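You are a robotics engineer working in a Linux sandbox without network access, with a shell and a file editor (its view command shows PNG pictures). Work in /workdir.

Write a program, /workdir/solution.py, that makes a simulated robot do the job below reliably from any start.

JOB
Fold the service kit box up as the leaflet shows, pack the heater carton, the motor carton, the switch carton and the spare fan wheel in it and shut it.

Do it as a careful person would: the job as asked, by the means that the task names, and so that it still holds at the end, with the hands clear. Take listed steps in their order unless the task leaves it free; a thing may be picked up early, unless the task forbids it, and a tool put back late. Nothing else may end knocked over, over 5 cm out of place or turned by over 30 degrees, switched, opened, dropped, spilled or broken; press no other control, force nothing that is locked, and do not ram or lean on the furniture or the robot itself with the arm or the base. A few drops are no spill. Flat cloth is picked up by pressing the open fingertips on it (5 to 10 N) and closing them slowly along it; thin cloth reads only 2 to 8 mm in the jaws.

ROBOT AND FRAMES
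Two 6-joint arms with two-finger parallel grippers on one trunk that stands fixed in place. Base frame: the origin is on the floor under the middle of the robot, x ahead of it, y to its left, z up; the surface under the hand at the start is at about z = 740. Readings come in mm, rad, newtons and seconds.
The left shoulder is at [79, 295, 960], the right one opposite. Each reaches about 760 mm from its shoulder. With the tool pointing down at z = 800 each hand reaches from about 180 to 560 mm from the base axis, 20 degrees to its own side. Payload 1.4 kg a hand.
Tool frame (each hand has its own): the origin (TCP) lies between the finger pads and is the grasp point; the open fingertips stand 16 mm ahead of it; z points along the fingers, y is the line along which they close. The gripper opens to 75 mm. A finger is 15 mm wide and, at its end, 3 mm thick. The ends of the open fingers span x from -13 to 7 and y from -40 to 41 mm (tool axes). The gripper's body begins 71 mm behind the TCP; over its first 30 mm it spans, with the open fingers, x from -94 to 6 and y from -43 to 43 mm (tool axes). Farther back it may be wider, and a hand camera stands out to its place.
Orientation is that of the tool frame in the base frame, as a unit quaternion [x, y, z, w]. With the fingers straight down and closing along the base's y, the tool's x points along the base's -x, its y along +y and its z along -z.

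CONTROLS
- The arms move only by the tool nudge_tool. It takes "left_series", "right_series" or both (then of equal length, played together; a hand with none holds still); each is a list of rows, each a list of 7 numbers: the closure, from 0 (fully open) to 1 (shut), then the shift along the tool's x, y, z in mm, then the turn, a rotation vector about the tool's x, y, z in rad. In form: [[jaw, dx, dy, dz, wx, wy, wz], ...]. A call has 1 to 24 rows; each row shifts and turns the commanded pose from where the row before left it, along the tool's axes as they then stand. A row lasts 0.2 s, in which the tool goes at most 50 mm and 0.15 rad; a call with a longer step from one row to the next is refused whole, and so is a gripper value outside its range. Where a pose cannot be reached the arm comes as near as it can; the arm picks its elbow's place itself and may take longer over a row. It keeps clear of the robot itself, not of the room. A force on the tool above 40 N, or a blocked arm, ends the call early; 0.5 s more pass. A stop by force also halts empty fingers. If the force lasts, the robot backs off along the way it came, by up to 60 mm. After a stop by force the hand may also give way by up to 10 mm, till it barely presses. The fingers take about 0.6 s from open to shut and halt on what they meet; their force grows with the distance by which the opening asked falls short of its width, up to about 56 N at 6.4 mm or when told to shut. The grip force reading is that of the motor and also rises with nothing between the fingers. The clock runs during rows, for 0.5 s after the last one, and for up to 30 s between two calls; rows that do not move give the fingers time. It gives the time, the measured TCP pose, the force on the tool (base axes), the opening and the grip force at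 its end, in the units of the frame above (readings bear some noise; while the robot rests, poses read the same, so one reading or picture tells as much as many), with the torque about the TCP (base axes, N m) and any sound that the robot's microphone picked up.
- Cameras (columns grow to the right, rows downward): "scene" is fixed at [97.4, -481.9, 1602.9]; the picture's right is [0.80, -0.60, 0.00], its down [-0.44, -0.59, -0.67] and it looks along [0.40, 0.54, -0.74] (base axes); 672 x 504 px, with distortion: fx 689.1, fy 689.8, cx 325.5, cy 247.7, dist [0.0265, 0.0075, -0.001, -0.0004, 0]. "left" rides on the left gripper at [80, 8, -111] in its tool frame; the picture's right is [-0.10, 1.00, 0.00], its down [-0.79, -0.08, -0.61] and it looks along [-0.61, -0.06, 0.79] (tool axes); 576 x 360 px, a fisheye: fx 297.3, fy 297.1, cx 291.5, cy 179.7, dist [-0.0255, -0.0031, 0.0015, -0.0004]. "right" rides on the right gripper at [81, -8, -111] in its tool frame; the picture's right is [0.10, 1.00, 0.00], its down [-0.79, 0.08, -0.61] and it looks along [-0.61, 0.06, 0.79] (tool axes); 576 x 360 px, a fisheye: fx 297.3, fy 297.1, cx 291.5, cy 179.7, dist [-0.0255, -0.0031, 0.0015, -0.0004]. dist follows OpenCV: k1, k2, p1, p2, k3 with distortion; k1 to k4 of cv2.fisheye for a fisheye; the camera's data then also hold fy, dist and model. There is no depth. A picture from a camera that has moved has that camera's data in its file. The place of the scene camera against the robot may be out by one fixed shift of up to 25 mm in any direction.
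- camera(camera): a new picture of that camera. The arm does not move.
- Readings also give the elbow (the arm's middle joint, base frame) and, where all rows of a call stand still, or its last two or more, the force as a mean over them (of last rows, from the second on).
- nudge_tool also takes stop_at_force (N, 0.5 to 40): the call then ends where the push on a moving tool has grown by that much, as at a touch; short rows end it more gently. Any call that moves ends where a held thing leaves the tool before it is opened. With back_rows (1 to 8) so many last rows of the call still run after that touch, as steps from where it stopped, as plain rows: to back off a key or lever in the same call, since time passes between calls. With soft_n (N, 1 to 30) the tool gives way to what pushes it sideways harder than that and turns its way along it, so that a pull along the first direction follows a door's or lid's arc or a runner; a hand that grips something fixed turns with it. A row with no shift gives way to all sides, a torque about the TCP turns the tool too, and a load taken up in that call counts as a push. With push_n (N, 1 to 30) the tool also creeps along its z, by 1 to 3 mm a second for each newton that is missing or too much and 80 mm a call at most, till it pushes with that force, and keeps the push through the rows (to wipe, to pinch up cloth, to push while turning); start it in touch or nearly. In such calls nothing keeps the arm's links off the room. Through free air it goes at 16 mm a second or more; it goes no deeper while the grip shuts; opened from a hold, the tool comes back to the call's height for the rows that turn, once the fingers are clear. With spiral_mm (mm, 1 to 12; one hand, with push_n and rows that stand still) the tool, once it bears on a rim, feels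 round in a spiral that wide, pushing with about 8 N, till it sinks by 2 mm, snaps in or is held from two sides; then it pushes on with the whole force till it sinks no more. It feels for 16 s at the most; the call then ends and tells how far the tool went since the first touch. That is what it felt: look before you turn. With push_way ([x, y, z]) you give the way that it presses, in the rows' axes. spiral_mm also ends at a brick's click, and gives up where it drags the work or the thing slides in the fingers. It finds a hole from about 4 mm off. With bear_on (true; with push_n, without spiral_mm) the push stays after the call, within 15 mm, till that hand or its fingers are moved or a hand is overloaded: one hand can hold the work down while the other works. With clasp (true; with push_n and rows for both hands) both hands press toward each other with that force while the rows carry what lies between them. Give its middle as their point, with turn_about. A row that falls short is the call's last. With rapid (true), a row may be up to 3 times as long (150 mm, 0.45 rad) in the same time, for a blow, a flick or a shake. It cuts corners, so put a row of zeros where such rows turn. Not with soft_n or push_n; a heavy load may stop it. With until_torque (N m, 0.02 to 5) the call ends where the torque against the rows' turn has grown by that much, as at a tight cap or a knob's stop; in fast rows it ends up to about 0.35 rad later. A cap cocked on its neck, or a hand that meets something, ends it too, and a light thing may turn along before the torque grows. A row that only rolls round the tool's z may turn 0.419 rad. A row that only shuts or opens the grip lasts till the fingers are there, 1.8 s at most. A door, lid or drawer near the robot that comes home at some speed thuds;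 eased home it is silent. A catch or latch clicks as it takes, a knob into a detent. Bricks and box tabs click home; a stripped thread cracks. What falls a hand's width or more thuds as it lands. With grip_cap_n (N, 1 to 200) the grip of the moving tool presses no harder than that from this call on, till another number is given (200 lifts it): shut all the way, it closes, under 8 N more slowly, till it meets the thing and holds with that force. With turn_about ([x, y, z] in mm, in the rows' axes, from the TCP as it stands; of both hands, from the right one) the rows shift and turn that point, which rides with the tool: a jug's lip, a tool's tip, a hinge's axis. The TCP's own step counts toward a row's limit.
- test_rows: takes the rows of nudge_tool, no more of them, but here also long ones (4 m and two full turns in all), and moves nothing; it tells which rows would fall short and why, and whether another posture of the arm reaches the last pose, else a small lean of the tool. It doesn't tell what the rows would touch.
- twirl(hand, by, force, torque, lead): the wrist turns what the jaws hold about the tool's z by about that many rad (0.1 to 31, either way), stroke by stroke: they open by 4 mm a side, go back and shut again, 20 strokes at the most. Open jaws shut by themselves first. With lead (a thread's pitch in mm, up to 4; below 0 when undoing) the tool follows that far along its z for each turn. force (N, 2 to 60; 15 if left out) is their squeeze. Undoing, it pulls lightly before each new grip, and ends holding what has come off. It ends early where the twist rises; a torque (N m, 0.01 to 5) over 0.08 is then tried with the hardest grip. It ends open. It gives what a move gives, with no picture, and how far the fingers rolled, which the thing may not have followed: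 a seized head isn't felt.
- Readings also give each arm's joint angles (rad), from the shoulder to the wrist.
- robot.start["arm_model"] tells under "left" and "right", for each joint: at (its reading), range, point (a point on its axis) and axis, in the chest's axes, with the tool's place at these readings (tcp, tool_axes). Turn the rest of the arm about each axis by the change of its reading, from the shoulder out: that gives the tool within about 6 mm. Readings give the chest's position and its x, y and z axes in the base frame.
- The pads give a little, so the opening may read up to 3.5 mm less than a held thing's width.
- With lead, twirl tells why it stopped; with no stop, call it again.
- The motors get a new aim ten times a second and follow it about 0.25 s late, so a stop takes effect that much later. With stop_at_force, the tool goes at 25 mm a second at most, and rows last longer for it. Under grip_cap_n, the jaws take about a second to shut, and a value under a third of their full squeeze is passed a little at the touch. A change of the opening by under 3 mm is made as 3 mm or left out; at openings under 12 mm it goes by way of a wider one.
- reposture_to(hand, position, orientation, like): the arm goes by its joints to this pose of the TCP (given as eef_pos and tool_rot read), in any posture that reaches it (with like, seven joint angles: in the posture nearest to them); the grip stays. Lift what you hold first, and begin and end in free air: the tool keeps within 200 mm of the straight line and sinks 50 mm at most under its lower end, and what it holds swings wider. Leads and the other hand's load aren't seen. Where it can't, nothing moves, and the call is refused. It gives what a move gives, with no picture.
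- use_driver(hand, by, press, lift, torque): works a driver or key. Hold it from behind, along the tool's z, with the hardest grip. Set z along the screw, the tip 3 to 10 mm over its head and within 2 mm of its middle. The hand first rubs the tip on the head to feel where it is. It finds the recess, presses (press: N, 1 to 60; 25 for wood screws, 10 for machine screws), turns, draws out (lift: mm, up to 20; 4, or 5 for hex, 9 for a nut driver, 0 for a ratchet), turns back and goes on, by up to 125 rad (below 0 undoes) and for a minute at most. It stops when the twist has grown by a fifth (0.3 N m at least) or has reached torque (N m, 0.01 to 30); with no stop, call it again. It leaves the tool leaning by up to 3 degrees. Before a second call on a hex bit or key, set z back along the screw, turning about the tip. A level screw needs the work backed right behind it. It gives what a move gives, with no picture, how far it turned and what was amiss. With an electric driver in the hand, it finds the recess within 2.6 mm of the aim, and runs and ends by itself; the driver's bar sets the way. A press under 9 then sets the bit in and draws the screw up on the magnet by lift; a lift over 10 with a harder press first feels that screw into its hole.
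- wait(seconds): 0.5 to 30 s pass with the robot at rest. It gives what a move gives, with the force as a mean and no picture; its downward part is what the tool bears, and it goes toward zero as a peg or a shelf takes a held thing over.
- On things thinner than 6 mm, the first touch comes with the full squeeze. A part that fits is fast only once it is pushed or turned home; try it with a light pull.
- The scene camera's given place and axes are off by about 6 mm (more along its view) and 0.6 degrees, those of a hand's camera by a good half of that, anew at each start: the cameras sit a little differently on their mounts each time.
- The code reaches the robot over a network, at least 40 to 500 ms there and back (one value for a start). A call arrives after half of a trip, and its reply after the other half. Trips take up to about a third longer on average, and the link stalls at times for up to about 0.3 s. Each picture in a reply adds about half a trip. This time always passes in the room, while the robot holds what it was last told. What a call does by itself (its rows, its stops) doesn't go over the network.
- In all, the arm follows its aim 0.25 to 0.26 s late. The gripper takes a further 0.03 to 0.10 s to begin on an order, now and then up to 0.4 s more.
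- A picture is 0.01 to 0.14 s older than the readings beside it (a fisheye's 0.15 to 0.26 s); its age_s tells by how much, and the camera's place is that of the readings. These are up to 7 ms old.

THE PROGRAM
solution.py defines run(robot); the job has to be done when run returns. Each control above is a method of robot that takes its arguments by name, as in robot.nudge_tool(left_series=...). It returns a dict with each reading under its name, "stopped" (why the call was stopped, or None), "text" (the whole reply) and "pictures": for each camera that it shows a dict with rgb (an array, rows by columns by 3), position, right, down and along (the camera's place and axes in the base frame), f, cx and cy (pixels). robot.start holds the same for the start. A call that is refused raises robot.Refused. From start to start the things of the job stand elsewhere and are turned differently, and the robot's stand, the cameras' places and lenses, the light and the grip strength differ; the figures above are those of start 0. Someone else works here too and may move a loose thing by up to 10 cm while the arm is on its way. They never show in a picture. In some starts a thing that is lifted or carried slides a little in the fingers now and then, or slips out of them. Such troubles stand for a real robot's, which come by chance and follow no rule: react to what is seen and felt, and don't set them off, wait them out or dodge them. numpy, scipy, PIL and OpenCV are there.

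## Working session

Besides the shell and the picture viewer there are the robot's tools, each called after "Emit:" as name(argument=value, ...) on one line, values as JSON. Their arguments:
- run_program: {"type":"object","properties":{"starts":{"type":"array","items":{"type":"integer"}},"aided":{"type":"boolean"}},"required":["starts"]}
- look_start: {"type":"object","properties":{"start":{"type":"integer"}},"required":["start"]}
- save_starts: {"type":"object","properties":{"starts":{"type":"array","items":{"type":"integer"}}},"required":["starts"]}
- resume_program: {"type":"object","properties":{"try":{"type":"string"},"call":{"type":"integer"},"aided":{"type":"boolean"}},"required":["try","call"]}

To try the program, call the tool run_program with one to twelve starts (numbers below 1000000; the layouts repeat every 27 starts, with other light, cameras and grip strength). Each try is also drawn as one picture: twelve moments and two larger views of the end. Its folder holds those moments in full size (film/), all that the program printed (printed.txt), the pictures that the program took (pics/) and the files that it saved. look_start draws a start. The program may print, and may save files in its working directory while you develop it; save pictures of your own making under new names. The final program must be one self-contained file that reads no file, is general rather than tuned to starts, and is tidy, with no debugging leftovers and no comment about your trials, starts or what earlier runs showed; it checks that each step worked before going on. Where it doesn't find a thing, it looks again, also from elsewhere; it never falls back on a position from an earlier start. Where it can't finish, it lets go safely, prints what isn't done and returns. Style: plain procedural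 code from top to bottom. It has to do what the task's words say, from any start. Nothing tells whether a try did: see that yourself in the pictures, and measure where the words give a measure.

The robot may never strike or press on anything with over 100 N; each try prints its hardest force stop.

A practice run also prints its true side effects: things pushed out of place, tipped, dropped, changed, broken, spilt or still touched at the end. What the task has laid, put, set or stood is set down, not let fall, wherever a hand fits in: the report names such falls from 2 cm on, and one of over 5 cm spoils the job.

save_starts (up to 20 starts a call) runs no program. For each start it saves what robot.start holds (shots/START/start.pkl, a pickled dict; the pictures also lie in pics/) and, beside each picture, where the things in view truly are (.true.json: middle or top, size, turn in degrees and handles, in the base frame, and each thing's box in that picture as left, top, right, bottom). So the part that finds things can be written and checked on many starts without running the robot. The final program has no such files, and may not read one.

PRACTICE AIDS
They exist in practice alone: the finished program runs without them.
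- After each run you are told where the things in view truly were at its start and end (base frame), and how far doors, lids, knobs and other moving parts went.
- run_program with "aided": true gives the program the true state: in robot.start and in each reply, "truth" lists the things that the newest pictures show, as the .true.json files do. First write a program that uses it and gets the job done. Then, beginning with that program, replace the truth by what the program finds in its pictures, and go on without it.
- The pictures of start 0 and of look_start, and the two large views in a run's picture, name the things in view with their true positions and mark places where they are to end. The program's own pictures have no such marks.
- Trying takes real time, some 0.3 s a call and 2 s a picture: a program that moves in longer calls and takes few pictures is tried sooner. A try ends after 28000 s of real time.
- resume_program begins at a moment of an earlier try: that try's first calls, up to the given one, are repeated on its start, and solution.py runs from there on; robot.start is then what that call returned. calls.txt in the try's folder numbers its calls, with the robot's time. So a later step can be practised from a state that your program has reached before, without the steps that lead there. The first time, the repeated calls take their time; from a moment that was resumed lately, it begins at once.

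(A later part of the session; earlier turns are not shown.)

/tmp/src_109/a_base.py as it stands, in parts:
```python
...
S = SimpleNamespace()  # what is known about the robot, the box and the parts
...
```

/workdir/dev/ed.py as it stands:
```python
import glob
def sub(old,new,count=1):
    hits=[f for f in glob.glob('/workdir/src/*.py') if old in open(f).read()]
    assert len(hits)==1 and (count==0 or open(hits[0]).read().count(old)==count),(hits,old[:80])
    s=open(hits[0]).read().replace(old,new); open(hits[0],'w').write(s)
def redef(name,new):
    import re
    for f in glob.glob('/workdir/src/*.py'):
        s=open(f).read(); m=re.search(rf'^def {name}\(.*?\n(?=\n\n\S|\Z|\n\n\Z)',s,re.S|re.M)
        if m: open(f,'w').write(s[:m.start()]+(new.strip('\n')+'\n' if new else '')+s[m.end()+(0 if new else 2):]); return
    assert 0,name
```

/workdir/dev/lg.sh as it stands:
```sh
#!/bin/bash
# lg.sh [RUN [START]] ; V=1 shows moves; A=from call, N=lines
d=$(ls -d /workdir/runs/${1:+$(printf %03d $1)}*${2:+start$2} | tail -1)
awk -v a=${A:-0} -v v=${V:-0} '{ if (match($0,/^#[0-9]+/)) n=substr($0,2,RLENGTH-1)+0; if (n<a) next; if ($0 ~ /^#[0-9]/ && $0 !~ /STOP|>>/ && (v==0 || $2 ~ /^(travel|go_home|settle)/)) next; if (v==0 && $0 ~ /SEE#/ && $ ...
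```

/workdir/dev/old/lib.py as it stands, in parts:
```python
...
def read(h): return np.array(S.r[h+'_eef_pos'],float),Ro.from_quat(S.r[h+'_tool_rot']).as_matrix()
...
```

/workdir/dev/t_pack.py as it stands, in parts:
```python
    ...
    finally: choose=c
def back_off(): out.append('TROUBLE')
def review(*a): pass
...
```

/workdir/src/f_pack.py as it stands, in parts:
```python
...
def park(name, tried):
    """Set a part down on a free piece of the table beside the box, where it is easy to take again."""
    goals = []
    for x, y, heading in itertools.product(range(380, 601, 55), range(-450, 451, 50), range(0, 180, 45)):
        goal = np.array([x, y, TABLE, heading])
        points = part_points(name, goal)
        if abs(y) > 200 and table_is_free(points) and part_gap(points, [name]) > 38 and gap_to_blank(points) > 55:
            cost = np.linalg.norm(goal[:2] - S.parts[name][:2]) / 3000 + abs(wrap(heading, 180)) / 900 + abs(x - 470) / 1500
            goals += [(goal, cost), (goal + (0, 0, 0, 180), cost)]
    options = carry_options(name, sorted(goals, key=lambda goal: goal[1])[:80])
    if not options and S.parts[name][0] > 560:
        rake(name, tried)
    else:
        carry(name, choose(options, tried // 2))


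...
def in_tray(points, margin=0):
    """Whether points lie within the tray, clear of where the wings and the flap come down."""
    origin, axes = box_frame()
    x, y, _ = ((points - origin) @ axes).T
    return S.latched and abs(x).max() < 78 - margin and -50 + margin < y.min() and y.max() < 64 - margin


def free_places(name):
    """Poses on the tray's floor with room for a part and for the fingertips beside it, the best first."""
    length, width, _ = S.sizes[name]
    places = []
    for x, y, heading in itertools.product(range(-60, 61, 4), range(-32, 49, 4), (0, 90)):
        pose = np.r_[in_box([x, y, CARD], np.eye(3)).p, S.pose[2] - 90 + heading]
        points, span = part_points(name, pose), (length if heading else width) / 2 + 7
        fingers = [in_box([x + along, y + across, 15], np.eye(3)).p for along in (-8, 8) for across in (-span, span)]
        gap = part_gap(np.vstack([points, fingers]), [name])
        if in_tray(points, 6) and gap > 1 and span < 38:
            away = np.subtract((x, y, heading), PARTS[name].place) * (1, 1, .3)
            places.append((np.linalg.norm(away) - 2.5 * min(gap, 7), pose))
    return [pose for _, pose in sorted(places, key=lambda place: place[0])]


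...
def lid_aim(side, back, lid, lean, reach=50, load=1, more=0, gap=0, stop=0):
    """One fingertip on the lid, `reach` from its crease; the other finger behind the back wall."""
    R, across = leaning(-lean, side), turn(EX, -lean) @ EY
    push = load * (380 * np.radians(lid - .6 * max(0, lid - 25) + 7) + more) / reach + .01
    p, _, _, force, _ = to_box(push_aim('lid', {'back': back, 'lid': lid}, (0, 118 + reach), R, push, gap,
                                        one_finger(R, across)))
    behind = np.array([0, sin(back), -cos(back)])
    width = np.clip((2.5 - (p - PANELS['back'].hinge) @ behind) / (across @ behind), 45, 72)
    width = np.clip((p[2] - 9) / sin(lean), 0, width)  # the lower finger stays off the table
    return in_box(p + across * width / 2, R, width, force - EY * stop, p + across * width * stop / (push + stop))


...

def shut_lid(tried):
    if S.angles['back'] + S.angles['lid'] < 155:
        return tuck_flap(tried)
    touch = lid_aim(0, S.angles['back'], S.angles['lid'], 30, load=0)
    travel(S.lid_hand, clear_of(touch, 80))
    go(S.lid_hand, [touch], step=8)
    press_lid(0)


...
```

```bash
cd /workdir; python - <<'E'
import re
s=open('dev/t_pack.py').read()
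s=re.sub(r'def table_is_free\(p\).*\nimport os.*\n', '''EDGE=[570,570,420,520,570,420,470,620,620,420,570,620,470,620,570,420,520,620,620,420,620,620,420,570,520,570,570]
def table_is_free(p): return p[:,0].min()>325 and p[:,0].max()<640 and p[:,1].max()<EDGE[k]-24 and p[:,1].min()>EDGE[k]-995
def print(*a,**kw):
    if 'Could not' not in str(a[0]): sys.stdout.write(' '.join(map(str,a))+'\\n'); sys.stdout.flush()
''', s)
s=s.replace("def back_off(): out.append('TROUBLE')","def back_off(): out.append('T')")
open('dev/t_pack.py','w').write(s)
exec(open('/workdir/dev/ed.py').read())
sub('range(-450, 451, 50)','range(-550, 551, 50)')
E
cat > dev/t_pack.sh <<'E'
cd /workdir; (python dev/t_pack.py $(seq 0 13) > /tmp/p1.txt &  python dev/t_pack.py $(seq 14 26) > /tmp/p2.txt; wait); cat /tmp/p1.txt /tmp/p2.txt
E
sh dev/t_pack.sh
```

```text
  File "/workdir/dev/t_pack.py", line 5
    if 'Could not' not in str(a[0]): sys.stdout.write(' '.join(map(str,a))+'
                                                                           ^
SyntaxError: unterminated string literal (detected at line 5)
  File "/workdir/dev/t_pack.py", line 5
    if 'Could not' not in str(a[0]): sys.stdout.write(' '.join(map(str,a))+'
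                                                                           ^
SyntaxError: unterminated string literal (detected at line 5)
```

```bash
cd /workdir; python - <<'E'
s=open('dev/t_pack.py').read()
s=s.replace("+'\n'); sys","+chr(10)); sys")
open('dev/t_pack.py','w').write(s)
E
sh dev/t_pack.sh
```

```text
0 | heP:l0.20 mo RAKE ('left', 55, 90) 0.12 moP:l0.02 sw RAKE ('right', 40, -90) 0.16 swP:r0.05 spP:r0.25 4s
1 sp>435,-350,180:r0.26 | heP:l0.25 moP:l0.20 swP:r0.22 spP:r0.25 6s
2 mo>435,300,180:l0.11 sw>435,-450,0:r0.06 | he RAKE ('left', 65, 90) -0.02 heP:l0.09 moP:l0.30 swP:r0.27 spP:r0.25 6s
3 mo>435,350,180:l0.24 | heP:l0.25 moP:l0.30 swP:r0.27 spP:r0.23 3s
4 sw>490,-350,0:r0.21 | heP:l0.25 mo>490,350,180:l-0.09 moP:l0.30 swP:r0.27 sp>490,-350,0:r-0.02 spP:r0.25 8s
5 sp>490,-450,180:r0.23 | heP:l0.25 moP:l0.02 swP:r0.27 spP:r0.25 6s
6 sp>490,-400,180:r0.12 | heP:l0.25 moP:l0.30 swP:r0.02 spP:r0.25 3s
7 sw>490,-350,180:r0.23 sp>380,-350,180:r0.23 | heP:l0.25 mo RAKE ('left', 65, 90) -0.05 mo>490,450,0:l-0.09 moP:l0.25 swP:r0.27 spP:r0.25 10s
8 mo>600,350,0:l-0.14 sp>380,-300,180:r0.22 | heP:l-0.08 moP:l0.20 swP:r0.27 spP:r0.30 7s
9 he>435,300,180:l0.26 sp>490,-450,0:r0.22 | heP:l0.25 mo RAKE ('left', 60, 90) 0.06 moP:l0.02 swP:r0.27 spP:r0.25 8s
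10 he>435,350,0:l0.27 sw>435,-350,0:r0.17 sp>545,-250,180:r0.20 | heP:l0.25 moP:l0.03 swP:r0.27 spP:r0.27 8s
11 sw>435,-350,180:r0.24 sp>545,-350,180:r0.13 | heP:l0.25 moP:l0.26 swP:r0.27 spP:r0.25 8s
12 | heP:l-0.01 mo>490,350,0:l0.08 moP:l0.20 swP:r0.27 spP:r0.30 3s
13 sw>435,-350,0:r0.22 sp>545,-350,0:r0.07 | heP:l0.25 moP:l0.02 swP:r0.27 spP:r0.25 5s
14 sw>435,-350,0:r0.19 sp>545,-350,0:r0.09 | heP:l0.25 moP:l0.25 swP:r0.27 spP:r0.25 5s
15 | heP:l-0.01 moP:l0.30 swP:r0.05 spP:r0.25 2s
16 mo>490,400,0:l0.26 | heP:l0.20 moP:l0.20 swP:r0.27 spP:r0.25 3s
17 mo>435,550,180:l0.22 sw>490,-300,0:r0.19 sp>380,-300,180:r0.20 | heP:l0.20 moP:l0.20 swP:r0.27 spP:r0.30 10s
18 sw>490,-350,0:r0.22 sp>380,-350,0:r0.16 | heP:l0.23 moP:l0.20 swP:r0.27 spP:r0.25 7s
19 he>435,300,180:l0.24 mo>490,-450,0:r0.03 | heP:l0.25 moP:r0.20 sw>490,-500,180:r0.16 swP:r0.22 spP:r0.25 5s
20 sw>435,-300,0:r0.18 | heP:l0.25 moP:l0.20 swP:r0.27 spP:r0.29 4s
21 sw>490,-350,0:r0.09 | heP:l0.25 moP:l0.03 swP:r0.27 sp>490,300,0:l-0.10 spP:l0.30 5s
22 he>490,350,180:l0.26 sw>435,-450,180:r0.24 | heP:l0.25 mo>490,350,0:l-0.09 moP:l0.20 swP:r0.27 spP:r0.01 6s
23 he>435,450,180:l0.25 sw>545,-250,180:r0.17 | heP:l0.25 moP:l0.03 swP:r0.27 spP:r0.30 4s
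24 he>380,400,180:l0.18 | heP:l0.25 moP:l0.30 swP:r0.05 spP:r0.25 3s
25 sp>435,-350,180:r0.22 | heP:l0.25 moP:l0.20 swP:r0.05 spP:r0.25 6s
26 he>435,400,180:l0.24 sw>490,-350,180:r0.22 sp>380,-350,180:r0.18 | heP:l0.25 mo>490,350,0:l0.11 moP:l0.30 swP:r0.27 spP:r0.25 10s
```

```bash
cd /workdir; A=930 V=1 W=170 dev/lg.sh 113 12 | head -120
```

```text
#931 take_up<carry r:26,-282,6 e-1,-2,3 F1,1,2 o72 g0
#932 take_up<carry r:27,-282,4 e0,-1,1 F0,-1,1 o42 g15
#933 carry<pack r:29,-281,36 e2,1,-2 F0,0,-1 o42 g15
#937 carry<pack r:13,-16,56 e-2,0,4 F-2,0,1 o42 g11
#938 carry<pack r:14,-16,30 e-2,0,11 F2,-1,3 o41 g9
#939 carry<pack r:16,-16,13 e-1,0,16 F-6,2,6 o41 g10
#940 carry<pack r:20,-18,1 e3,-2,4 F-1,0,2 o48 g0
#941 carry<pack r:18,-17,74 e2,-1,-3 F-5,2,-1 o48 g0
   PART spare fan wheel 386,-64,743,64 13,-17,3 err [-2, 1.4, 0, -75.3]
   SEE#950 review 397,-47,94  err [-2.3, -0.4, 0.6] 
##### step 9 shut the box (call 950) t=1877
=== shut the lid try 0 (call 950, step 9)
   OPT tuck_flap<shut_lid right 0.30  z0,50,-87 x100,0,0 4
   SEE#954 look<tuck_flap 399,-45,93 NW=100 err [-0.7, 1.6, 0.5]  tip 1,0,0
#955 tuck_flap<shut_lid r:-1,-65,40 e-1,0,2 F-1,-1,2 o45 g0
#956 tuck_flap<shut_lid r:0,-65,40 e0,0,2 F2,0,0 o21 g0
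#957 tuck_flap<shut_lid r:0,-64,39 e-1,0,2 F5,-2,1 o21 g0
   OPT lift_lid<tuck_flap left 0.20  z-28,-35,-89 x96,-10,-26 3
   SEE#961 look<lift_lid 399,-46,94 flap=64 NW=97 FBE=90 err [-0.4, -0.1, 0.5]  tip 1,0,0
#962 lift_lid<tuck_flap l:0,254,31 e0,1,1 F0,1,1 o40 g0
#963 lift_lid<tuck_flap l:-1,253,31 e-1,1,1 F0,0,2 o2 g36 | flap=69
#964 lift_lid<tuck_flap l:0,144,180 e0,3,0 F6,7,-2 o2 g36 | lid=5 flap=45
#965 lift_lid<tuck_flap l:19,249,145 e2,0,-4 F0,-1,-1 o34 g0 | flap=55
   SEE#967 look<lift_lid 402,-49,94 back=13 lid=2 flap=54 err [1, -0.5, -0.2] back=13/4 tip 1,0,0
   OPT swing_lid_over<tuck_flap left 0.30  z0,-79,-62 x100,0,0 5
#970 swing_lid_over<tuck_flap l:1,275,18 e1,0,1 F2,-1,1 o20 g0 | lid=0
#971 swing_lid_over<tuck_flap l:4,154,97 e4,-3,1 F-1,1,-1 o45 g0 | lid=5
#972 swing_lid_over<tuck_flap l:0,123,84 e0,-9,12 F3,2,0 o45 g0 | back=67
#973 swing_lid_over<tuck_flap l:1,101,87 e1,-8,6 F0,1,0 o45 g0 | back=79
#974 swing_lid_over<tuck_flap l:1,77,85 e1,-6,2 F1,3,0 o45 g0 | back=91 lid=10
#975 swing_lid_over<tuck_flap l:3,62,74 e3,1,-3 F1,4,2 o45 g0 | lid=28
#976 swing_lid_over<tuck_flap l:2,53,64 e2,1,-4 F0,3,3 o51 g0 | lid=47 FBE=94
#977 swing_lid_over<tuck_flap l:3,54,61 e3,4,1 F1,6,6 o57 g0 | lid=49
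#978 tuck_flap<shut_lid r:1,-125,79 e1,2,-2 F1,1,-1 | lid=50 flap=49
#979 tuck_flap<shut_lid l:2,48,54 e2,-2,-5 F1,2,3 o57 g1 | lid=62
   SEE#981 look<tuck_flap 402,-54,95 back=92 lid=60 flap=51 NW=101 err [1.8, 1.7, 1.8]  tip 0,1,1
#982 tuck_flap<shut_lid r:-1,-103,74 e-1,0,3 F-1,0,0
#983 tuck_flap<shut_lid l:2,51,53 e2,2,-6 F0,3,5 o57 g0 r:1,-79,69 e1,-5,0 F2,-2,0 | lid=64 flap=55
#984 tuck_flap<shut_lid l:3,51,56 e3,1,-3 F-2,3,4 o57 g0 r:1,-63,66 e1,-3,-4 F2,-2,-1 | lid=59 flap=87
#985 tuck_flap<shut_lid l:3,50,58 e3,0,-1 F0,4,6 o57 g0 r:1,-48,69 e2,1,-4 F2,-3,-2 | lid=54 flap=111
#986 tuck_flap<shut_lid l:3,50,58 e3,0,0 F2,7,5 o57 g0 r:1,-48,69 e2,3,-4 F1,-3,-3
#987 tuck_flap<shut_lid l:3,48,54 e3,0,2 F1,5,9 o60 g1 r:0,-48,61 e2,5,-1 F1,-2,-2 | lid=58 flap=116
#988 tuck_flap<shut_lid l:3,46,47 e3,-1,1 F-1,3,11 o60 g2 r:1,-51,46 e3,5,-4 F1,-2,-1 | lid=66
#989 tuck_flap<shut_lid l:3,46,40 e3,-1,-3 F0,2,13 o60 g3 r:0,-58,47 e2,2,-3 F-1,-1,0 | lid=75 flap=112 FBE=93
#990 tuck_flap<shut_lid l:3,46,39 e3,0,-2 F-1,2,16 o60 g4 r:0,-60,47 e2,0,-4 F2,-1,-2 | flap=108
#991 tuck_flap<shut_lid l:3,47,41 e3,0,-2 F1,3,12 o60 g3 r:3,-112,77 e3,0,-5 F-2,0,-1 | flap=98
#992 press_lid<tuck_flap l:3,47,43 e3,1,2 F1,2,12 o60 g2
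#993 press_lid<tuck_flap l:2,48,108 e2,2,-21 F-2,-1,0 o60 g0 | back=73 lid=54 flap=67
#994 press_lid<tuck_flap l:1,48,125 e1,1,-4 F0,1,-1 o60 g0 | back=69
   SEE#1004 review<press_lid 400,-56,94 back=58 lid=37 flap=66 err [-1.1, 5.8, 0.2] back=58/69 lid=37/44 BAD
=== shut the lid try 1 (call 1004, step 9)
   OPT tuck_flap<shut_lid right 0.30  z0,50,-87 x100,0,0 4
   SEE#1008 look<tuck_flap 402,-59,94 FBE=94 err [0.3, 2.9, 0.5] back=58/69 lid=37/44 BAD tip 0,1,0
#1009 tuck_flap<shut_lid r:-1,-63,41 e-1,1,3 F2,1,1 o45 g0 | back=50
#1010 tuck_flap<shut_lid r:-1,-64,41 e-1,1,3 F-1,1,1 o21 g0
#1011 tuck_flap<shut_lid r:1,-64,38 e0,1,3 F0,-2,0 o21 g0
   OPT swing_lid_over<tuck_flap left 0.30  z0,-69,-72 x100,0,0 5
#1014 swing_lid_over<tuck_flap l:-1,149,100 e-1,1,2 F0,1,1 o45 g0
#1015 swing_lid_over<tuck_flap l:1,69,84 e1,-9,3 F-2,1,-1 o45 g0 | back=70 lid=52
#1016 swing_lid_over<tuck_flap l:1,55,78 e1,-6,1 F1,1,1 o45 g0 | back=76 lid=57
```

```bash
cd /workdir; A=1016 V=1 W=170 dev/lg.sh 113 12 | cut -c1-170 | head -70; A=1 V=1 W=170 dev/lg.sh 113 16 | grep -A32 "OPT tuck_flap" | tail -22
```

```text
#1016 swing_lid_over<tuck_flap l:1,55,78 e1,-6,1 F1,1,1 o45 g0 | back=76 lid=57
#1017 swing_lid_over<tuck_flap l:1,46,72 e1,-6,4 F0,0,4 o51 g1 | back=81 lid=59 NBE=99
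#1018 swing_lid_over<tuck_flap l:1,43,70 e1,-7,10 F0,2,7 o56 g0 | back=84 NBE=97
#1019 tuck_flap<shut_lid r:2,-126,78 e2,1,-3 F0,2,-1 | NW=98
#1020 tuck_flap<shut_lid l:0,42,69 e0,-8,10 F2,3,8 o56 g0
   SEE#1022 look<tuck_flap 403,-64,94  err [1, -0.2, 0.3] lid=65/60 flap=54/67 BAD tip -1,0,0
#1023 tuck_flap<shut_lid r:-1,-104,74 e-1,-1,3 F-1,-1,1
#1024 tuck_flap<shut_lid l:1,43,69 e1,-7,10 F2,3,7 o57 g0 r:1,-71,71 e0,3,2 F1,-1,0 | back=87
#1025 tuck_flap<shut_lid l:1,42,69 e1,-8,11 F0,2,7 o57 g0 r:1,-56,72 e1,8,3 F2,-2,0 | lid=56 flap=78
#1026 tuck_flap<shut_lid l:1,42,70 e1,-8,11 F1,4,8 o57 g0 r:1,-52,69 e1,6,1 F1,-2,-1 | flap=86
#1027 tuck_flap<shut_lid l:1,41,69 e1,-9,11 F2,4,8 o57 g0 r:1,-50,69 e2,7,1 F-1,-3,-1 | back=90 lid=54 flap=90
#1028 tuck_flap<shut_lid l:1,39,69 e1,-9,17 F1,4,13 o59 g0 r:1,-47,63 e2,11,6 F1,-2,0 | flap=98
#1029 tuck_flap<shut_lid l:1,39,67 e1,-8,21 F1,4,20 o59 g0 r:0,-50,50 e2,11,5 F1,0,2 | lid=60 flap=100
#1030 tuck_flap<shut_lid l:1,39,66 e1,-8,23 F1,3,23 o61 g0 r:0,-56,46 e2,10,4 F-1,0,1 | lid=62 flap=94
#1031 tuck_flap<shut_lid l:1,39,66 e1,-8,24 F2,2,25 o61 g0 r:0,-57,46 e2,11,4 F-1,1,1
#1032 tuck_flap<shut_lid l:1,38,65 e1,-9,22 F2,2,20 o61 g0 r:1,-112,79 e1,1,-2 F0,1,-1 | lid=75 flap=65
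#1033 press_lid<tuck_flap l:0,37,62 e0,-9,21 F2,2,20 o57 g0 | lid=80
#1034 press_lid<tuck_flap l:2,47,103 e2,0,-26 F1,2,-3 o58 g0 | back=75 lid=57
#1035 press_lid<tuck_flap l:2,47,125 e2,1,-4 F-1,-2,-1 o58 g0 | back=70
   SEE#1045 review<press_lid 402,-62,94 back=54 lid=43 flap=65 err [-0.8, 2.1, 0.2] back=54/70 BAD
=== shut the lid try 2 (call 1045, step 9)
   OPT tuck_flap<shut_lid right 0.30  z0,50,-87 x100,0,0 4
   SEE#1049 look<tuck_flap 403,-62,94  err [0.9, 2.2, 0.4] back=54/70 NBE=99/94 BAD tip 0,1,0
#1050 tuck_flap<shut_lid r:0,-65,41 e0,0,3 F1,-1,1 o45 g0 | back=51
#1051 tuck_flap<shut_lid r:0,-65,41 e0,0,3 F0,0,0 o21 g0
#1052 tuck_flap<shut_lid r:-1,-65,39 e-1,0,4 F0,0,1 o21 g0
   OPT swing_lid_over<tuck_flap left 0.25  z17,-68,-71 x98,12,12 5
#1056 swing_lid_over<tuck_flap l:0,151,96 e0,0,2 F-1,-1,1 o48 g0
#1057 swing_lid_over<tuck_flap l:0,66,80 e0,-8,1 F4,3,0 o45 g0 | back=71 lid=56
#1058 swing_lid_over<tuck_flap l:0,54,77 e0,-5,1 F2,1,3 o45 g0 | back=75 FBE=95
#1059 swing_lid_over<tuck_flap l:0,46,71 e0,-6,3 F0,1,3 o51 g1 | back=81 lid=59 FBE=100
#1060 swing_lid_over<tuck_flap l:-1,46,67 e-1,-4,5 F2,3,6 o55 g0 | back=83 FBE=93
#1061 tuck_flap<shut_lid r:1,-127,78 e1,1,-3 F-2,1,-1 | lid=62 FW=98
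#1062 tuck_flap<shut_lid l:-1,48,51 e-1,-2,-9 F2,0,2 o55 g1 | back=85 lid=74 NBE=90 FBE=90
   SEE#1064 look<tuck_flap 404,-63,94 back=95 lid=70 flap=59 err [1.6, 4.9, 0.2] back=95/85 flap=59/66 NBE=100/90 BAD tip -1,2,4
#1065 tuck_flap<shut_lid r:-2,-104,75 e-2,-2,4 F0,-1,1
#1066 tuck_flap<shut_lid l:0,49,50 e0,-1,-10 F3,1,2 o55 g0 r:1,-72,71 e-1,1,3 F6,0,1 | flap=68
#1067 tuck_flap<shut_lid l:0,48,50 e0,-2,-10 F-1,1,2 o55 g0 r:1,-60,71 e0,2,3 F1,-2,0 | lid=76 flap=86
#1068 tuck_flap<shut_lid l:0,48,50 e0,-2,-10 F1,2,2 o55 g0 r:1,-50,71 e1,4,3 F2,-4,0 | flap=109
#1069 tuck_flap<shut_lid l:0,48,50 e0,-2,-9 F0,2,2 o55 g0 r:1,-50,70 e1,4,4 F2,-3,-1
#1070 tuck_flap<shut_lid l:-1,47,44 e-1,-1,-9 F0,2,4 o58 g0 r:1,-50,57 e2,5,3 F1,-4,0 | lid=81
#1071 tuck_flap<shut_lid l:-1,48,36 e-1,1,-11 F1,2,8 o61 g2 r:0,-52,46 e2,5,1 F0,-2,0 | back=87 lid=88
#1072 tuck_flap<shut_lid l:-1,48,35 e-1,1,-10 F2,2,12 o62 g2 r:0,-53,46 e1,7,0 F1,0,0
#1073 tuck_flap<shut_lid l:-1,48,34 e-1,1,-9 F-1,1,15 o62 g3 r:-1,-54,45 e0,9,-1 F1,3,-1
#1074 tuck_flap<shut_lid l:-2,50,30 e-2,4,-14 F1,1,8 o62 g2 r:2,-112,78 e2,0,-3 F1,0,0 | lid=95 flap=84
#1075 press_lid<tuck_flap l:-2,50,32 e-2,4,-10 F2,1,8 o59 g2
#1076 press_lid<tuck_flap l:0,48,109 e0,1,-21 F1,1,-2 o59 g0
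#1077 press_lid<tuck_flap l:0,48,125 e0,1,-5 F0,0,-2 o59 g0
   SEE#1087 review<press_lid 404,-66,94 back=86 lid=91 err [0.8, 1.7, -0.2] NBE=99/90
##### END 1087 t=2118
   SEE#1092 review:889 404,-66,94 back=87 lid=91 err [0.9, 1.3, -0.3] NBE=99/90
```

```bash
cd /workdir; for r in 113_start1 113_start16 109_start2 112_start14; do echo $r; grep -A40 "OPT swing_lid_over" runs/$r/log.txt | sed -n 7,22p | cut -c1-150 | sed 's/tuck_flap:[0-9]*<shut_lid//; s/swing_lid_over:[0-9]*<tuck_flap//'; done
```

```text
113_start1
#1020  r:1,77,86 e1,-6,3 F-1,1,1 o44 g0 | back=91 lid=8
#1021  r:2,64,73 e2,4,-4 F2,5,3 o44 g0 | lid=27 FBE=96
#1022  r:3,54,62 e3,2,-6 F1,3,1 o51 g0 | lid=47
#1023  r:3,55,59 e3,6,-1 F2,4,6 o56 g1 | lid=49
#1024  l:1,-125,79 e1,2,-2 F3,1,0 o0 g41 | flap=50
#1025  r:2,51,53 e2,1,-6 F1,1,4 o56 g1 | lid=62
   SEE#1027 look:879<tuck_flap 399,49,-96 back=93 lid=58 NW=86 err [-0.5, -0.8, -0.5] flap=56/50 NW=86/100 BAD tip -1,0,0
#1028  l:-2,-103,73 e-2,-1,2 F1,0,0 o0 g42 | 
#1029  l:0,-78,70 e-1,-4,0 F0,-3,0 o0 g42 r:3,53,52 e3,3,-7 F4,5,4 o56 g0 | flap=54
#1030  l:0,-64,67 e-1,-4,-3 F1,-4,-1 o0 g41 r:3,54,55 e3,4,-4 F-1,4,4 o56 g0 | lid=58 flap=80
#1031  l:0,-49,69 e-1,0,-4 F1,-4,-2 o0 g41 r:3,52,58 e3,2,-1 F-1,4,7 o56 g0 | lid=54 flap=106
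#1032  l:0,-49,69 e-1,1,-4 F2,-4,-2 o0 g42 r:3,52,57 e3,2,-1 F-1,5,7 o56 g0 | 
#1033  l:0,-50,60 e-1,2,-2 F-1,-3,-2 o0 g41 r:3,51,53 e3,3,1 F4,8,8 o59 g0 | lid=57 flap=110
#1034  l:0,-51,46 e-1,2,-4 F0,-2,-2 o0 g41 r:4,49,47 e4,1,1 F1,6,13 o59 g2 | lid=64
#1035  l:1,-58,44 e0,-1,-6 F-1,-1,0 o0 g41 r:3,51,34 e3,4,-9 F0,1,11 o59 g2 | back=87 lid=87 flap=105 NBE=89 FBE=89
#1036  l:1,-59,45 e0,-2,-8 F0,-1,0 o0 g41 r:4,53,32 e4,6,-10 F1,3,14 o63 g3 | flap=107
113_start16
#986  l:1,78,85 e1,-5,1 F3,2,0 o45 g0 | back=90 lid=8
#987  l:3,64,73 e3,4,-4 F-1,3,2 o45 g0 | lid=26
#988  l:3,54,62 e3,2,-5 F-1,3,2 o51 g0 | lid=46
#989  l:3,54,60 e3,4,0 F2,5,6 o54 g0 | lid=49
#990  r:2,-126,78 e2,1,-3 F-3,0,-2 o0 g40 | lid=52 flap=50
#991  l:2,49,53 e2,-1,-6 F1,1,4 o54 g1 | lid=62
   SEE#993 look:879<tuck_flap 399,-51,93 back=95 lid=56 flap=59 FBE=85 err [-1.8, -1.0, -0.3] lid=56/62 flap=59/50 FBE=85/92 tip 0,0,1
#994  r:-2,-103,74 e-2,0,3 F-1,-1,1 o0 g40 | 
#995  l:1,52,51 e1,2,-8 F1,3,3 o54 g0 r:-1,-78,70 e-2,-4,1 F-1,-3,0 o0 g40 | lid=65 flap=56
#996  l:2,52,54 e2,3,-5 F1,4,5 o57 g0 r:1,-62,69 e-1,-2,-1 F-1,-3,-1 o0 g40 | lid=60 flap=87
#997  l:2,52,56 e2,2,-3 F-1,4,4 o57 g0 r:1,-49,69 e-1,1,-2 F1,-3,-2 o0 g40 | lid=56 flap=109
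#998  l:2,51,56 e2,1,-2 F3,6,6 o57 g0 r:1,-49,69 e0,3,-1 F1,-3,-2 o0 g40 | 
#999  l:1,50,52 e1,2,0 F1,4,9 o60 g1 r:1,-48,60 e1,5,0 F0,-2,0 o0 g40 | lid=60 flap=116
#1000  l:1,48,45 e1,1,-2 F1,3,11 o60 g2 r:1,-50,47 e1,6,-2 F0,-2,-3 o0 g40 | lid=69
#1001  l:1,51,33 e1,4,-10 F0,2,12 o60 g2 r:1,-58,44 e2,2,-4 F1,0,-1 o0 g40 | back=87 lid=89 flap=107 NBE=89 FBE=89
#1002  l:1,52,33 e1,5,-9 F0,2,15 o60 g3 r:1,-60,45 e2,1,-5 F0,1,0 o0 g41 | 
109_start2
#1165  r:2,101,87 e2,-8,6 F1,1,-1 o45 g0 | back=78
#1166  r:1,77,85 e1,-6,2 F1,2,0 o45 g0 | back=91 lid=8
#1167  r:3,63,72 e3,3,-5 F1,3,1 o45 g0 | lid=28
#1168  r:2,55,63 e2,3,-5 F2,3,2 o51 g0 | lid=45
#1169  r:3,55,59 e3,5,-2 F1,4,5 o57 g0 | lid=49
#1170  l:2,-126,78 e2,2,-4 F3,1,0 o0 g39 | flap=49
#1171  r:2,50,53 e2,0,-6 F4,3,4 o57 g0 | lid=60
   SEE#1173 look:880<tuck_flap 402,50,-96  err [3.3, -2.0, -1.6] flap=56/49 NW=82/88 tip -1,1,1
#1174  l:1,-103,72 e1,-1,0 F3,0,1 o0 g38 | 
#1175  l:0,-78,69 e1,-5,-2 F2,-2,-1 o0 g38 r:3,53,52 e3,3,-7 F0,2,3 o57 g0 | lid=64 flap=63
#1176  l:0,-61,69 e1,-2,-4 F2,-4,-1 o0 g38 r:3,51,56 e3,1,-3 F-2,3,5 o57 g0 | lid=57 flap=95
#1177  l:-1,-45,71 e1,6,-3 F5,-4,-2 o0 g39 r:3,50,58 e3,0,-1 F0,5,5 o57 g0 | lid=54 flap=118
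#1178  l:-1,-45,71 e0,9,-1 F-1,-3,0 o0 g38 r:3,50,58 e3,0,0 F0,4,6 o57 g0 | 
#1179  l:-1,-49,60 e0,9,0 F0,-2,-1 o0 g39 r:3,48,52 e3,0,1 F0,4,10 o60 g0 | lid=59
#1180  l:0,-53,47 e0,7,-2 F-9,-1,-3 o0 g38 r:3,46,46 e3,-1,0 F0,2,9 o60 g2 | lid=67 flap=116
#1181  l:2,-60,44 e2,3,-5 F-1,-2,0 o0 g39 r:3,50,34 e3,3,-9 F-2,2,11 o60 g2 | back=87 lid=88 flap=108 NBE=89 FBE=89
112_start14
```

```bash
cd /workdir; cat src/b_box.py; grep "PART" runs/113_start12/log.txt | tail -16
```

```text
# ---------------------------------------------------------------- the box and the parts

Panel = namedtuple('Panel', 'parent hinge out length outline')
CARD = 3.
ENDS = {'near': 1, 'far': -1}


def blank_model():
    """The panels as they lie in the flat blank; each one folds up about its hinge."""
    panels = {}

    def add(name, parent, hinge, out, corners):
        outline = cv2.convexHull(np.float32(corners))[:, 0].astype(float)
        length = ((outline - hinge) @ out[:2]).max()
        panels[name] = Panel(parent, np.array([*hinge, CARD / 2]), out, length, outline)

    for name, parent, start, end, widths in (
            ('floor', None, -69, 69, (86.5, 86.5)), ('front', 'floor', -69, -118, (87.5, 87.5)),
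            ('top', 'front', -118, -125, (82.5, 82.5)), ('inner', 'top', -125, -170, (82, 80)),
            ('back', 'floor', 69, 118, (85.5, 85.5)), ('lid', 'back', 118, 246, (82, 82)),
            ('flap', 'lid', 246, 286, (77, 65.5))):
        corners = [(sign * x, y) for x, y in zip(widths, (start, end)) for sign in (1, -1)]
        add(name, parent, (0, start), EY * np.sign(end - start), corners)
    for end, sign in ENDS.items():
        for name, parent, hinge, out, corners in (
                ('side', 'floor', (86.5, 0), EX, [(86.5, -65.5), (135, -65.5), (135, 65.5), (86.5, 65.5)]),
                ('front ear', end + ' side', (106.5, -65.5), -EY,
                 [(89, -124), (123, -124), (133.5, -103), (133.5, -65.5), (89, -65.5)]),
                ('back ear', end + ' side', (106.5, 65.5), EY,
                 [(89, 65.5), (133.5, 65.5), (133.5, 101), (123, 122), (89, 122)]),
                ('wing', 'lid', (82, 196), EX,
                 [(82, 124), (91, 127), (101, 135), (112, 150), (122, 169), (122, 224), (82, 239)])):
            add(f'{end} {name}', parent, np.multiply(hinge, (sign, 1)), out * (sign, 1, 1),
                np.multiply(corners, (sign, 1)))
    return panels


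PANELS = blank_model()
SIDES, FRONT_EARS, BACK_EARS, WINGS = ([f'{end} {name}' for end in ENDS]
                                       for name in ('side', 'front ear', 'back ear', 'wing'))
LOCKED = {'front': 89, 'top': 86, 'inner': 94, **dict.fromkeys(SIDES + FRONT_EARS, 90)}  # by the front wall's tabs
# In the order of packing: size, place in the box (x, y, turn), and colour by log(red/green) and log(green/blue).
Part = namedtuple('Part', 'size place colour')
WHEEL = 'spare fan wheel'
PARTS = {'heater carton': Part((100, 34, 26), (-20, 32, 0), lambda warm, yellow: (warm - yellow / 2 > .2) & (yellow > .08)),
         'motor carton': Part((58, 32, 26), (-40, -20, 0), lambda warm, yellow: (warm < -.1) & (yellow < -.12)),
         'switch carton': Part((48, 28, 22), (56, 12, 90), lambda warm, yellow: (warm > .15) & (yellow < -.12)),
         WHEEL: Part((42, 42, 16), (16, -20, 0), lambda warm, yellow: (abs(warm - .05) < .15) & (abs(yellow - .1) < .2))}


def hinge_axis(name):
    return cross(PANELS[name].out, UP)


def folded(angles):
    """Rotation and shift that take each panel from the flat blank to its place at these hinge angles."""
    places = {'floor': (np.eye(3), np.zeros(3))}
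    for name, panel in PANELS.items():
        if panel.parent:
            axes, shift = places[panel.parent]
            R = turn(hinge_axis(name), angles[name])
            places[name] = axes @ R, shift + axes @ (panel.hinge - R @ panel.hinge)
    return places


def bent(changes):
    return {**S.angles, **changes}


def box_frame(pose=None):
    """Origin and axes of the box frame; a pose is x, y and the heading of the lid."""
    x, y, heading = S.pose if pose is None else pose
    return np.array([x, y, TABLE]), turn(UP, heading - 90) * (S.mirror, 1, 1)


def card_gap(points, ignore=()):
    origin, axes = box_frame()
    points = (points - origin) @ axes
    gap = 40.
    for name, (R, shift) in folded(S.angles).items():
        near = (points - shift) @ R - UP * CARD / 2
        near = near[abs(near[:, 2]) < gap]
        if name not in ignore and len(near):
            gap = min(gap, np.hypot(outside(near[:, :2], PANELS[name].outline), near[:, 2]).min() - CARD / 2)
    return gap


def part_points(name, pose):
    """Points all over a part; its pose is x, y, the height of its foot and its heading."""
    size = np.array(S.sizes[name])
    grid = np.array(list(itertools.product(*(np.linspace(-1, 1, length // 15 + 2) for length in size))))
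    if name == WHEEL:
        grid[:, :2] /= np.maximum(1, np.hypot(*grid[:, :2].T))[:, None]
    return (grid + UP) * size / 2 @ turn(UP, pose[3]).T + pose[:3]


def part_gap(points, ignore=()):
    gap = 40.
    for name, pose in S.parts.items():
        if name not in ignore:
            half = np.array(S.sizes[name]) / 2
            beyond = abs((points - pose[:3]) @ turn(UP, pose[3]) - UP * half[2]) - half
            gap = min(gap, np.linalg.norm(np.maximum(beyond, 0), axis=1).min())
    return gap


   PART spare fan wheel 393,-332,740,5 257,-127,0 err [2.9, 1.0, 0.0, -81.4]
   PART heater carton 654,288,740,54 -278,316,0 err [-2.2, -1.1, 0.0, -0.2]
   PART heater carton 657,294,740,54 -281,322,0 err [0.9, 5.2, 0.0, -0.2]
   PART heater carton 414,-12,743,4 -18,33,3 err [-0.7, 1.6, 0.0, 0.3]
   PART motor carton 632,181,740,266 -249,212,0 err [-0.4, -0.3, 0.0, 0.1]
   PART motor carton 633,181,740,266 -250,211,0 err [0.4, -1.2, 0.0, -0.4]
   PART motor carton 490,349,740,0 -118,388,0 err [-0.6, 2.1, 0.0, -0.2]
   PART motor carton 491,346,740,0 -119,386,0 err [0.3, -0.8, 0.0, -0.0]
   PART motor carton 491,345,740,0 -119,385,0 err [0.9, -1.6, 0.0, -0.2]
   PART motor carton 439,-65,743,4 -41,-21,3 err [3.7, 0.3, 0.0, -0.4]
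   PART switch carton 473,-323,740,164 -58,-281,0 err [1.4, 2.0, 0.0, 0.1]
   PART switch carton 473,-323,740,164 -58,-280,0 err [1.2, 2.7, 0.0, 0.1]
   PART switch carton 346,-38,743,94 50,12,3 err [7.9, 2.3, 0.0, 0.9]
   PART spare fan wheel 390,-331,740,5 25,-284,0 err [0.5, 2.2, 0.0, -81.4]
   PART spare fan wheel 388,-329,740,5 27,-281,0 err [-1.1, 4.5, 0.0, -81.4]
   PART spare fan wheel 386,-64,743,64 13,-17,3 err [-2.0, 1.4, 0.0, -75.3]
```

```bash
cd /workdir; cat > /tmp/e.py <<'E'
exec(open('/workdir/dev/ed.py').read())
sub('(-20, 32, 0)','(-18, 32, 0)'); sub('(-40, -20, 0)','(-34, -20, 0)'); sub('(56, 12, 90)','(54, 16, 90)'); sub('(16, -20, 0)','(22, -24, 0)')
sub('range(-60, 61, 4), range(-32, 49, 4)','range(-58, 59, 4), range(-32, 49, 4)')
sub('''    return S.latched and abs(x).max() < 78 - margin and -50 + margin < y.min() and y.max() < 64 - margin''',
'''    return S.latched and abs(x).max() < 76 - margin and -52 + margin < y.min() and y.max() < 64 - margin''')
sub('''    push = load * (380 * np.radians(lid - .6 * max(0, lid - 25) + 7) + more) / reach + .01
''','''    rest = max(S.lid_rest, .6 * max(0, lid - 25)) - 7
    push = load * (380 * np.radians(max(0, lid - rest)) + more) / reach + .01
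''')
sub('''def shut_lid(tried):
''','''def shut_lid(tried):
    S.lid_rest = min(50, S.angles['lid'])
''')
E
python /tmp/e.py; sed -i "s/out.append(f\"{name\[:2\]}{'P' if packing else/out.append(f\"{name[:2]}{'P'+I(to_box(Aim(o.shape[2][:3],np.eye(3))).p[:2]) if packing else/" dev/t_pack.py; sh dev/t_pack.sh | cut -d'|' -f2 | cut -c1-150; A=585 V=1 W=170 dev/lg.sh 113 12 | head -24
```

```text
 heP-18,32:l0.20 mo RAKE ('left', 55, 90) 0.12 moP-34,-20:l0.02 sw RAKE ('right', 40, -90) 0.16 swP54,16:r0.07 spP18,-20:r0.25 4s
 heP-18,32:l0.25 moP-34,-20:l0.20 swP54,16:r0.22 spP18,-20:r0.25 6s
 he RAKE ('left', 65, 90) -0.02 heP-18,32:l0.09 moP-34,-20:l0.30 swP54,16:r0.27 spP18,-20:r0.25 7s
 heP-18,32:l0.25 moP-34,-20:l0.30 swP54,16:r0.27 spP18,-20:r0.23 4s
 heP-18,32:l0.25 mo>490,350,180:l-0.09 moP-34,-20:l0.30 swP54,16:r0.27 spP22,-16:r0.05 5s
 heP-18,32:l0.25 moP-34,-20:l0.02 swP54,16:r0.27 spP18,-20:r0.25 5s
 heP-18,32:l0.25 moP-34,-20:l0.30 swP54,16:r0.02 spP18,-20:r0.25 3s
 heP-18,32:l0.25 mo RAKE ('left', 65, 90) -0.05 mo>490,450,0:l-0.09 moP-34,-20:l0.25 swP54,16:r0.27 spP18,-20:r0.25 10s
 heP-18,32:l-0.08 moP-34,-20:l0.20 swP54,16:r0.27 spP18,-20:r0.30 7s
 heP-18,32:l0.25 mo RAKE ('left', 60, 90) 0.06 moP-34,-20:l0.02 swP54,16:r0.27 spP18,-20:r0.25 8s
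 heP-18,32:l0.25 moP-34,-20:l0.05 swP54,16:r0.27 spP18,-20:r0.27 8s
 heP-18,32:l0.25 moP-34,-20:l0.26 swP54,16:r0.27 spP18,-20:r0.25 8s
 heP-18,32:l-0.01 mo>490,350,0:l0.08 moP-34,-20:l0.20 swP54,16:r0.27 spP18,-20:r0.30 3s
 heP-18,32:l0.25 moP-34,-20:l0.02 swP54,16:r0.27 spP18,-20:r0.25 5s
 heP-18,32:l0.25 moP-34,-20:l0.25 swP54,16:r0.27 spP18,-20:r0.25 5s
 heP-18,32:l-0.01 moP-34,-20:l0.30 swP54,16:r0.07 spP18,-20:r0.25 2s
 heP-18,32:l0.20 moP-34,-20:l0.20 swP54,16:r0.27 spP18,-20:r0.25 3s
 heP-18,32:l0.20 moP-34,-20:l0.20 swP54,16:r0.27 spP18,-20:r0.30 9s
 heP-18,32:l0.24 moP-34,-20:l0.20 swP54,16:r0.27 spP18,-20:r0.25 7s
 heP-18,32:l0.25 moP-34,-20:r0.20 sw>490,-500,180:r0.16 swP54,16:r0.22 spP18,-20:r0.25 5s
 heP-18,32:l0.25 moP-34,-20:l0.20 swP54,16:r0.27 spP18,-20:r0.29 4s
 heP-18,32:l0.25 moP-34,-20:l0.03 swP54,16:r0.27 spP22,-16:l-0.02 3s
 heP-18,32:l0.25 mo>490,350,0:l-0.09 moP-34,-20:l0.20 swP54,16:r0.27 spP18,-20:r0.01 6s
 heP-18,32:l0.25 moP-34,-20:l0.03 swP54,16:r0.27 spP18,-20:r0.30 4s
 heP-18,32:l0.25 moP-34,-20:l0.30 swP54,16:r0.07 spP18,-20:r0.25 3s
 heP-18,32:l0.25 moP-34,-20:l0.20 swP54,16:r0.07 spP18,-20:r0.25 6s
 heP-18,32:l0.25 mo>490,350,0:l0.11 moP-34,-20:l0.30 swP54,16:r0.27 spP18,-20:r0.25 10s
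#587 with_hold<with_hold r:-1,-34,18 e-1,1,3 F0,0,1
#588 with_hold<with_hold r:4,-37,1 e4,-2,-3 F0,0,19
   OPT raise_lid_panel<fold_wings_and_flap left 0.15 36 z-5,-31,-95 x2,-95,31 58 hold 0,-35
   SEE#591 look<ratchet 407,-31,83  err [-0.9, 0.2, 0.1]  tip 0,0,1
#592 ratchet<raise_lid_panel l:99,196,27 e-1,0,2 F0,1,1 o57 g0
#593 ratchet<raise_lid_panel l:103,200,0 e1,4,-3 F-2,-1,18 o57 g0
#594 ratchet<raise_lid_panel l:100,194,5 e-2,-2,1 F0,-1,0 o54 g0 |  STOP stopped in row 2 (left hand): the force on the tool passed its limit at 40 N (the readings are fr
   TROUBLE stopped in row 2 (left hand): the force on the tool passed its limit at 40 N (the readings are from after the stop); the commanded pose is now the measured one
#595 withdraw<back_off l:106,202,79 e5,0,-5 F0,-1,-2 o74 g0
#599 withdraw<back_off r:6,-42,78 e2,-3,-5 F0,0,-1
   SEE#606 review<fold_wings_and_flap 406,-32,84  err [-1.5, -0.3, 0.7] 
=== fold the near wing try 1 (call 606, step 7)
=== bring the box in front of the robot try 0 (call 606, step 7)
   OPT shift_box<centre_box left 0.30 1 near side -20 z0,0,-100 x0,100,0 45
   SEE#610 look<shift_box 410,-29,83  err [2.2, 2.8, 0.0]  tip -1,1,-3
#611 shift_box<centre_box l:87,-22,35 e0,-2,3 F0,0,1 o32 g0
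#612 shift_box<centre_box l:87,-21,34 e1,-1,2 F1,-1,1 o2 g58
#613 shift_box<centre_box l:76,-19,35 e2,-1,0 F2,2,0 o2 g58
#614 shift_box<centre_box l:75,-19,35 e1,-1,0 F2,2,0 o2 g58
#615 shift_box<centre_box l:87,-20,35 e1,-1,1 F2,1,0 o32 g0
#616 shift_box<centre_box l:89,-19,95 e2,1,-5 F-3,-3,-1 o32 g0
   SEE#623 review 418,-33,83 NS=90 FS=90 err [-0.6, 0.4, 0.8] 
#627 with_hold<with_hold r:-40,-36,19 e0,-1,3 F4,-2,2
#628 with_hold<with_hold r:-37,-37,0 e3,-2,-4 F0,-1,20
```

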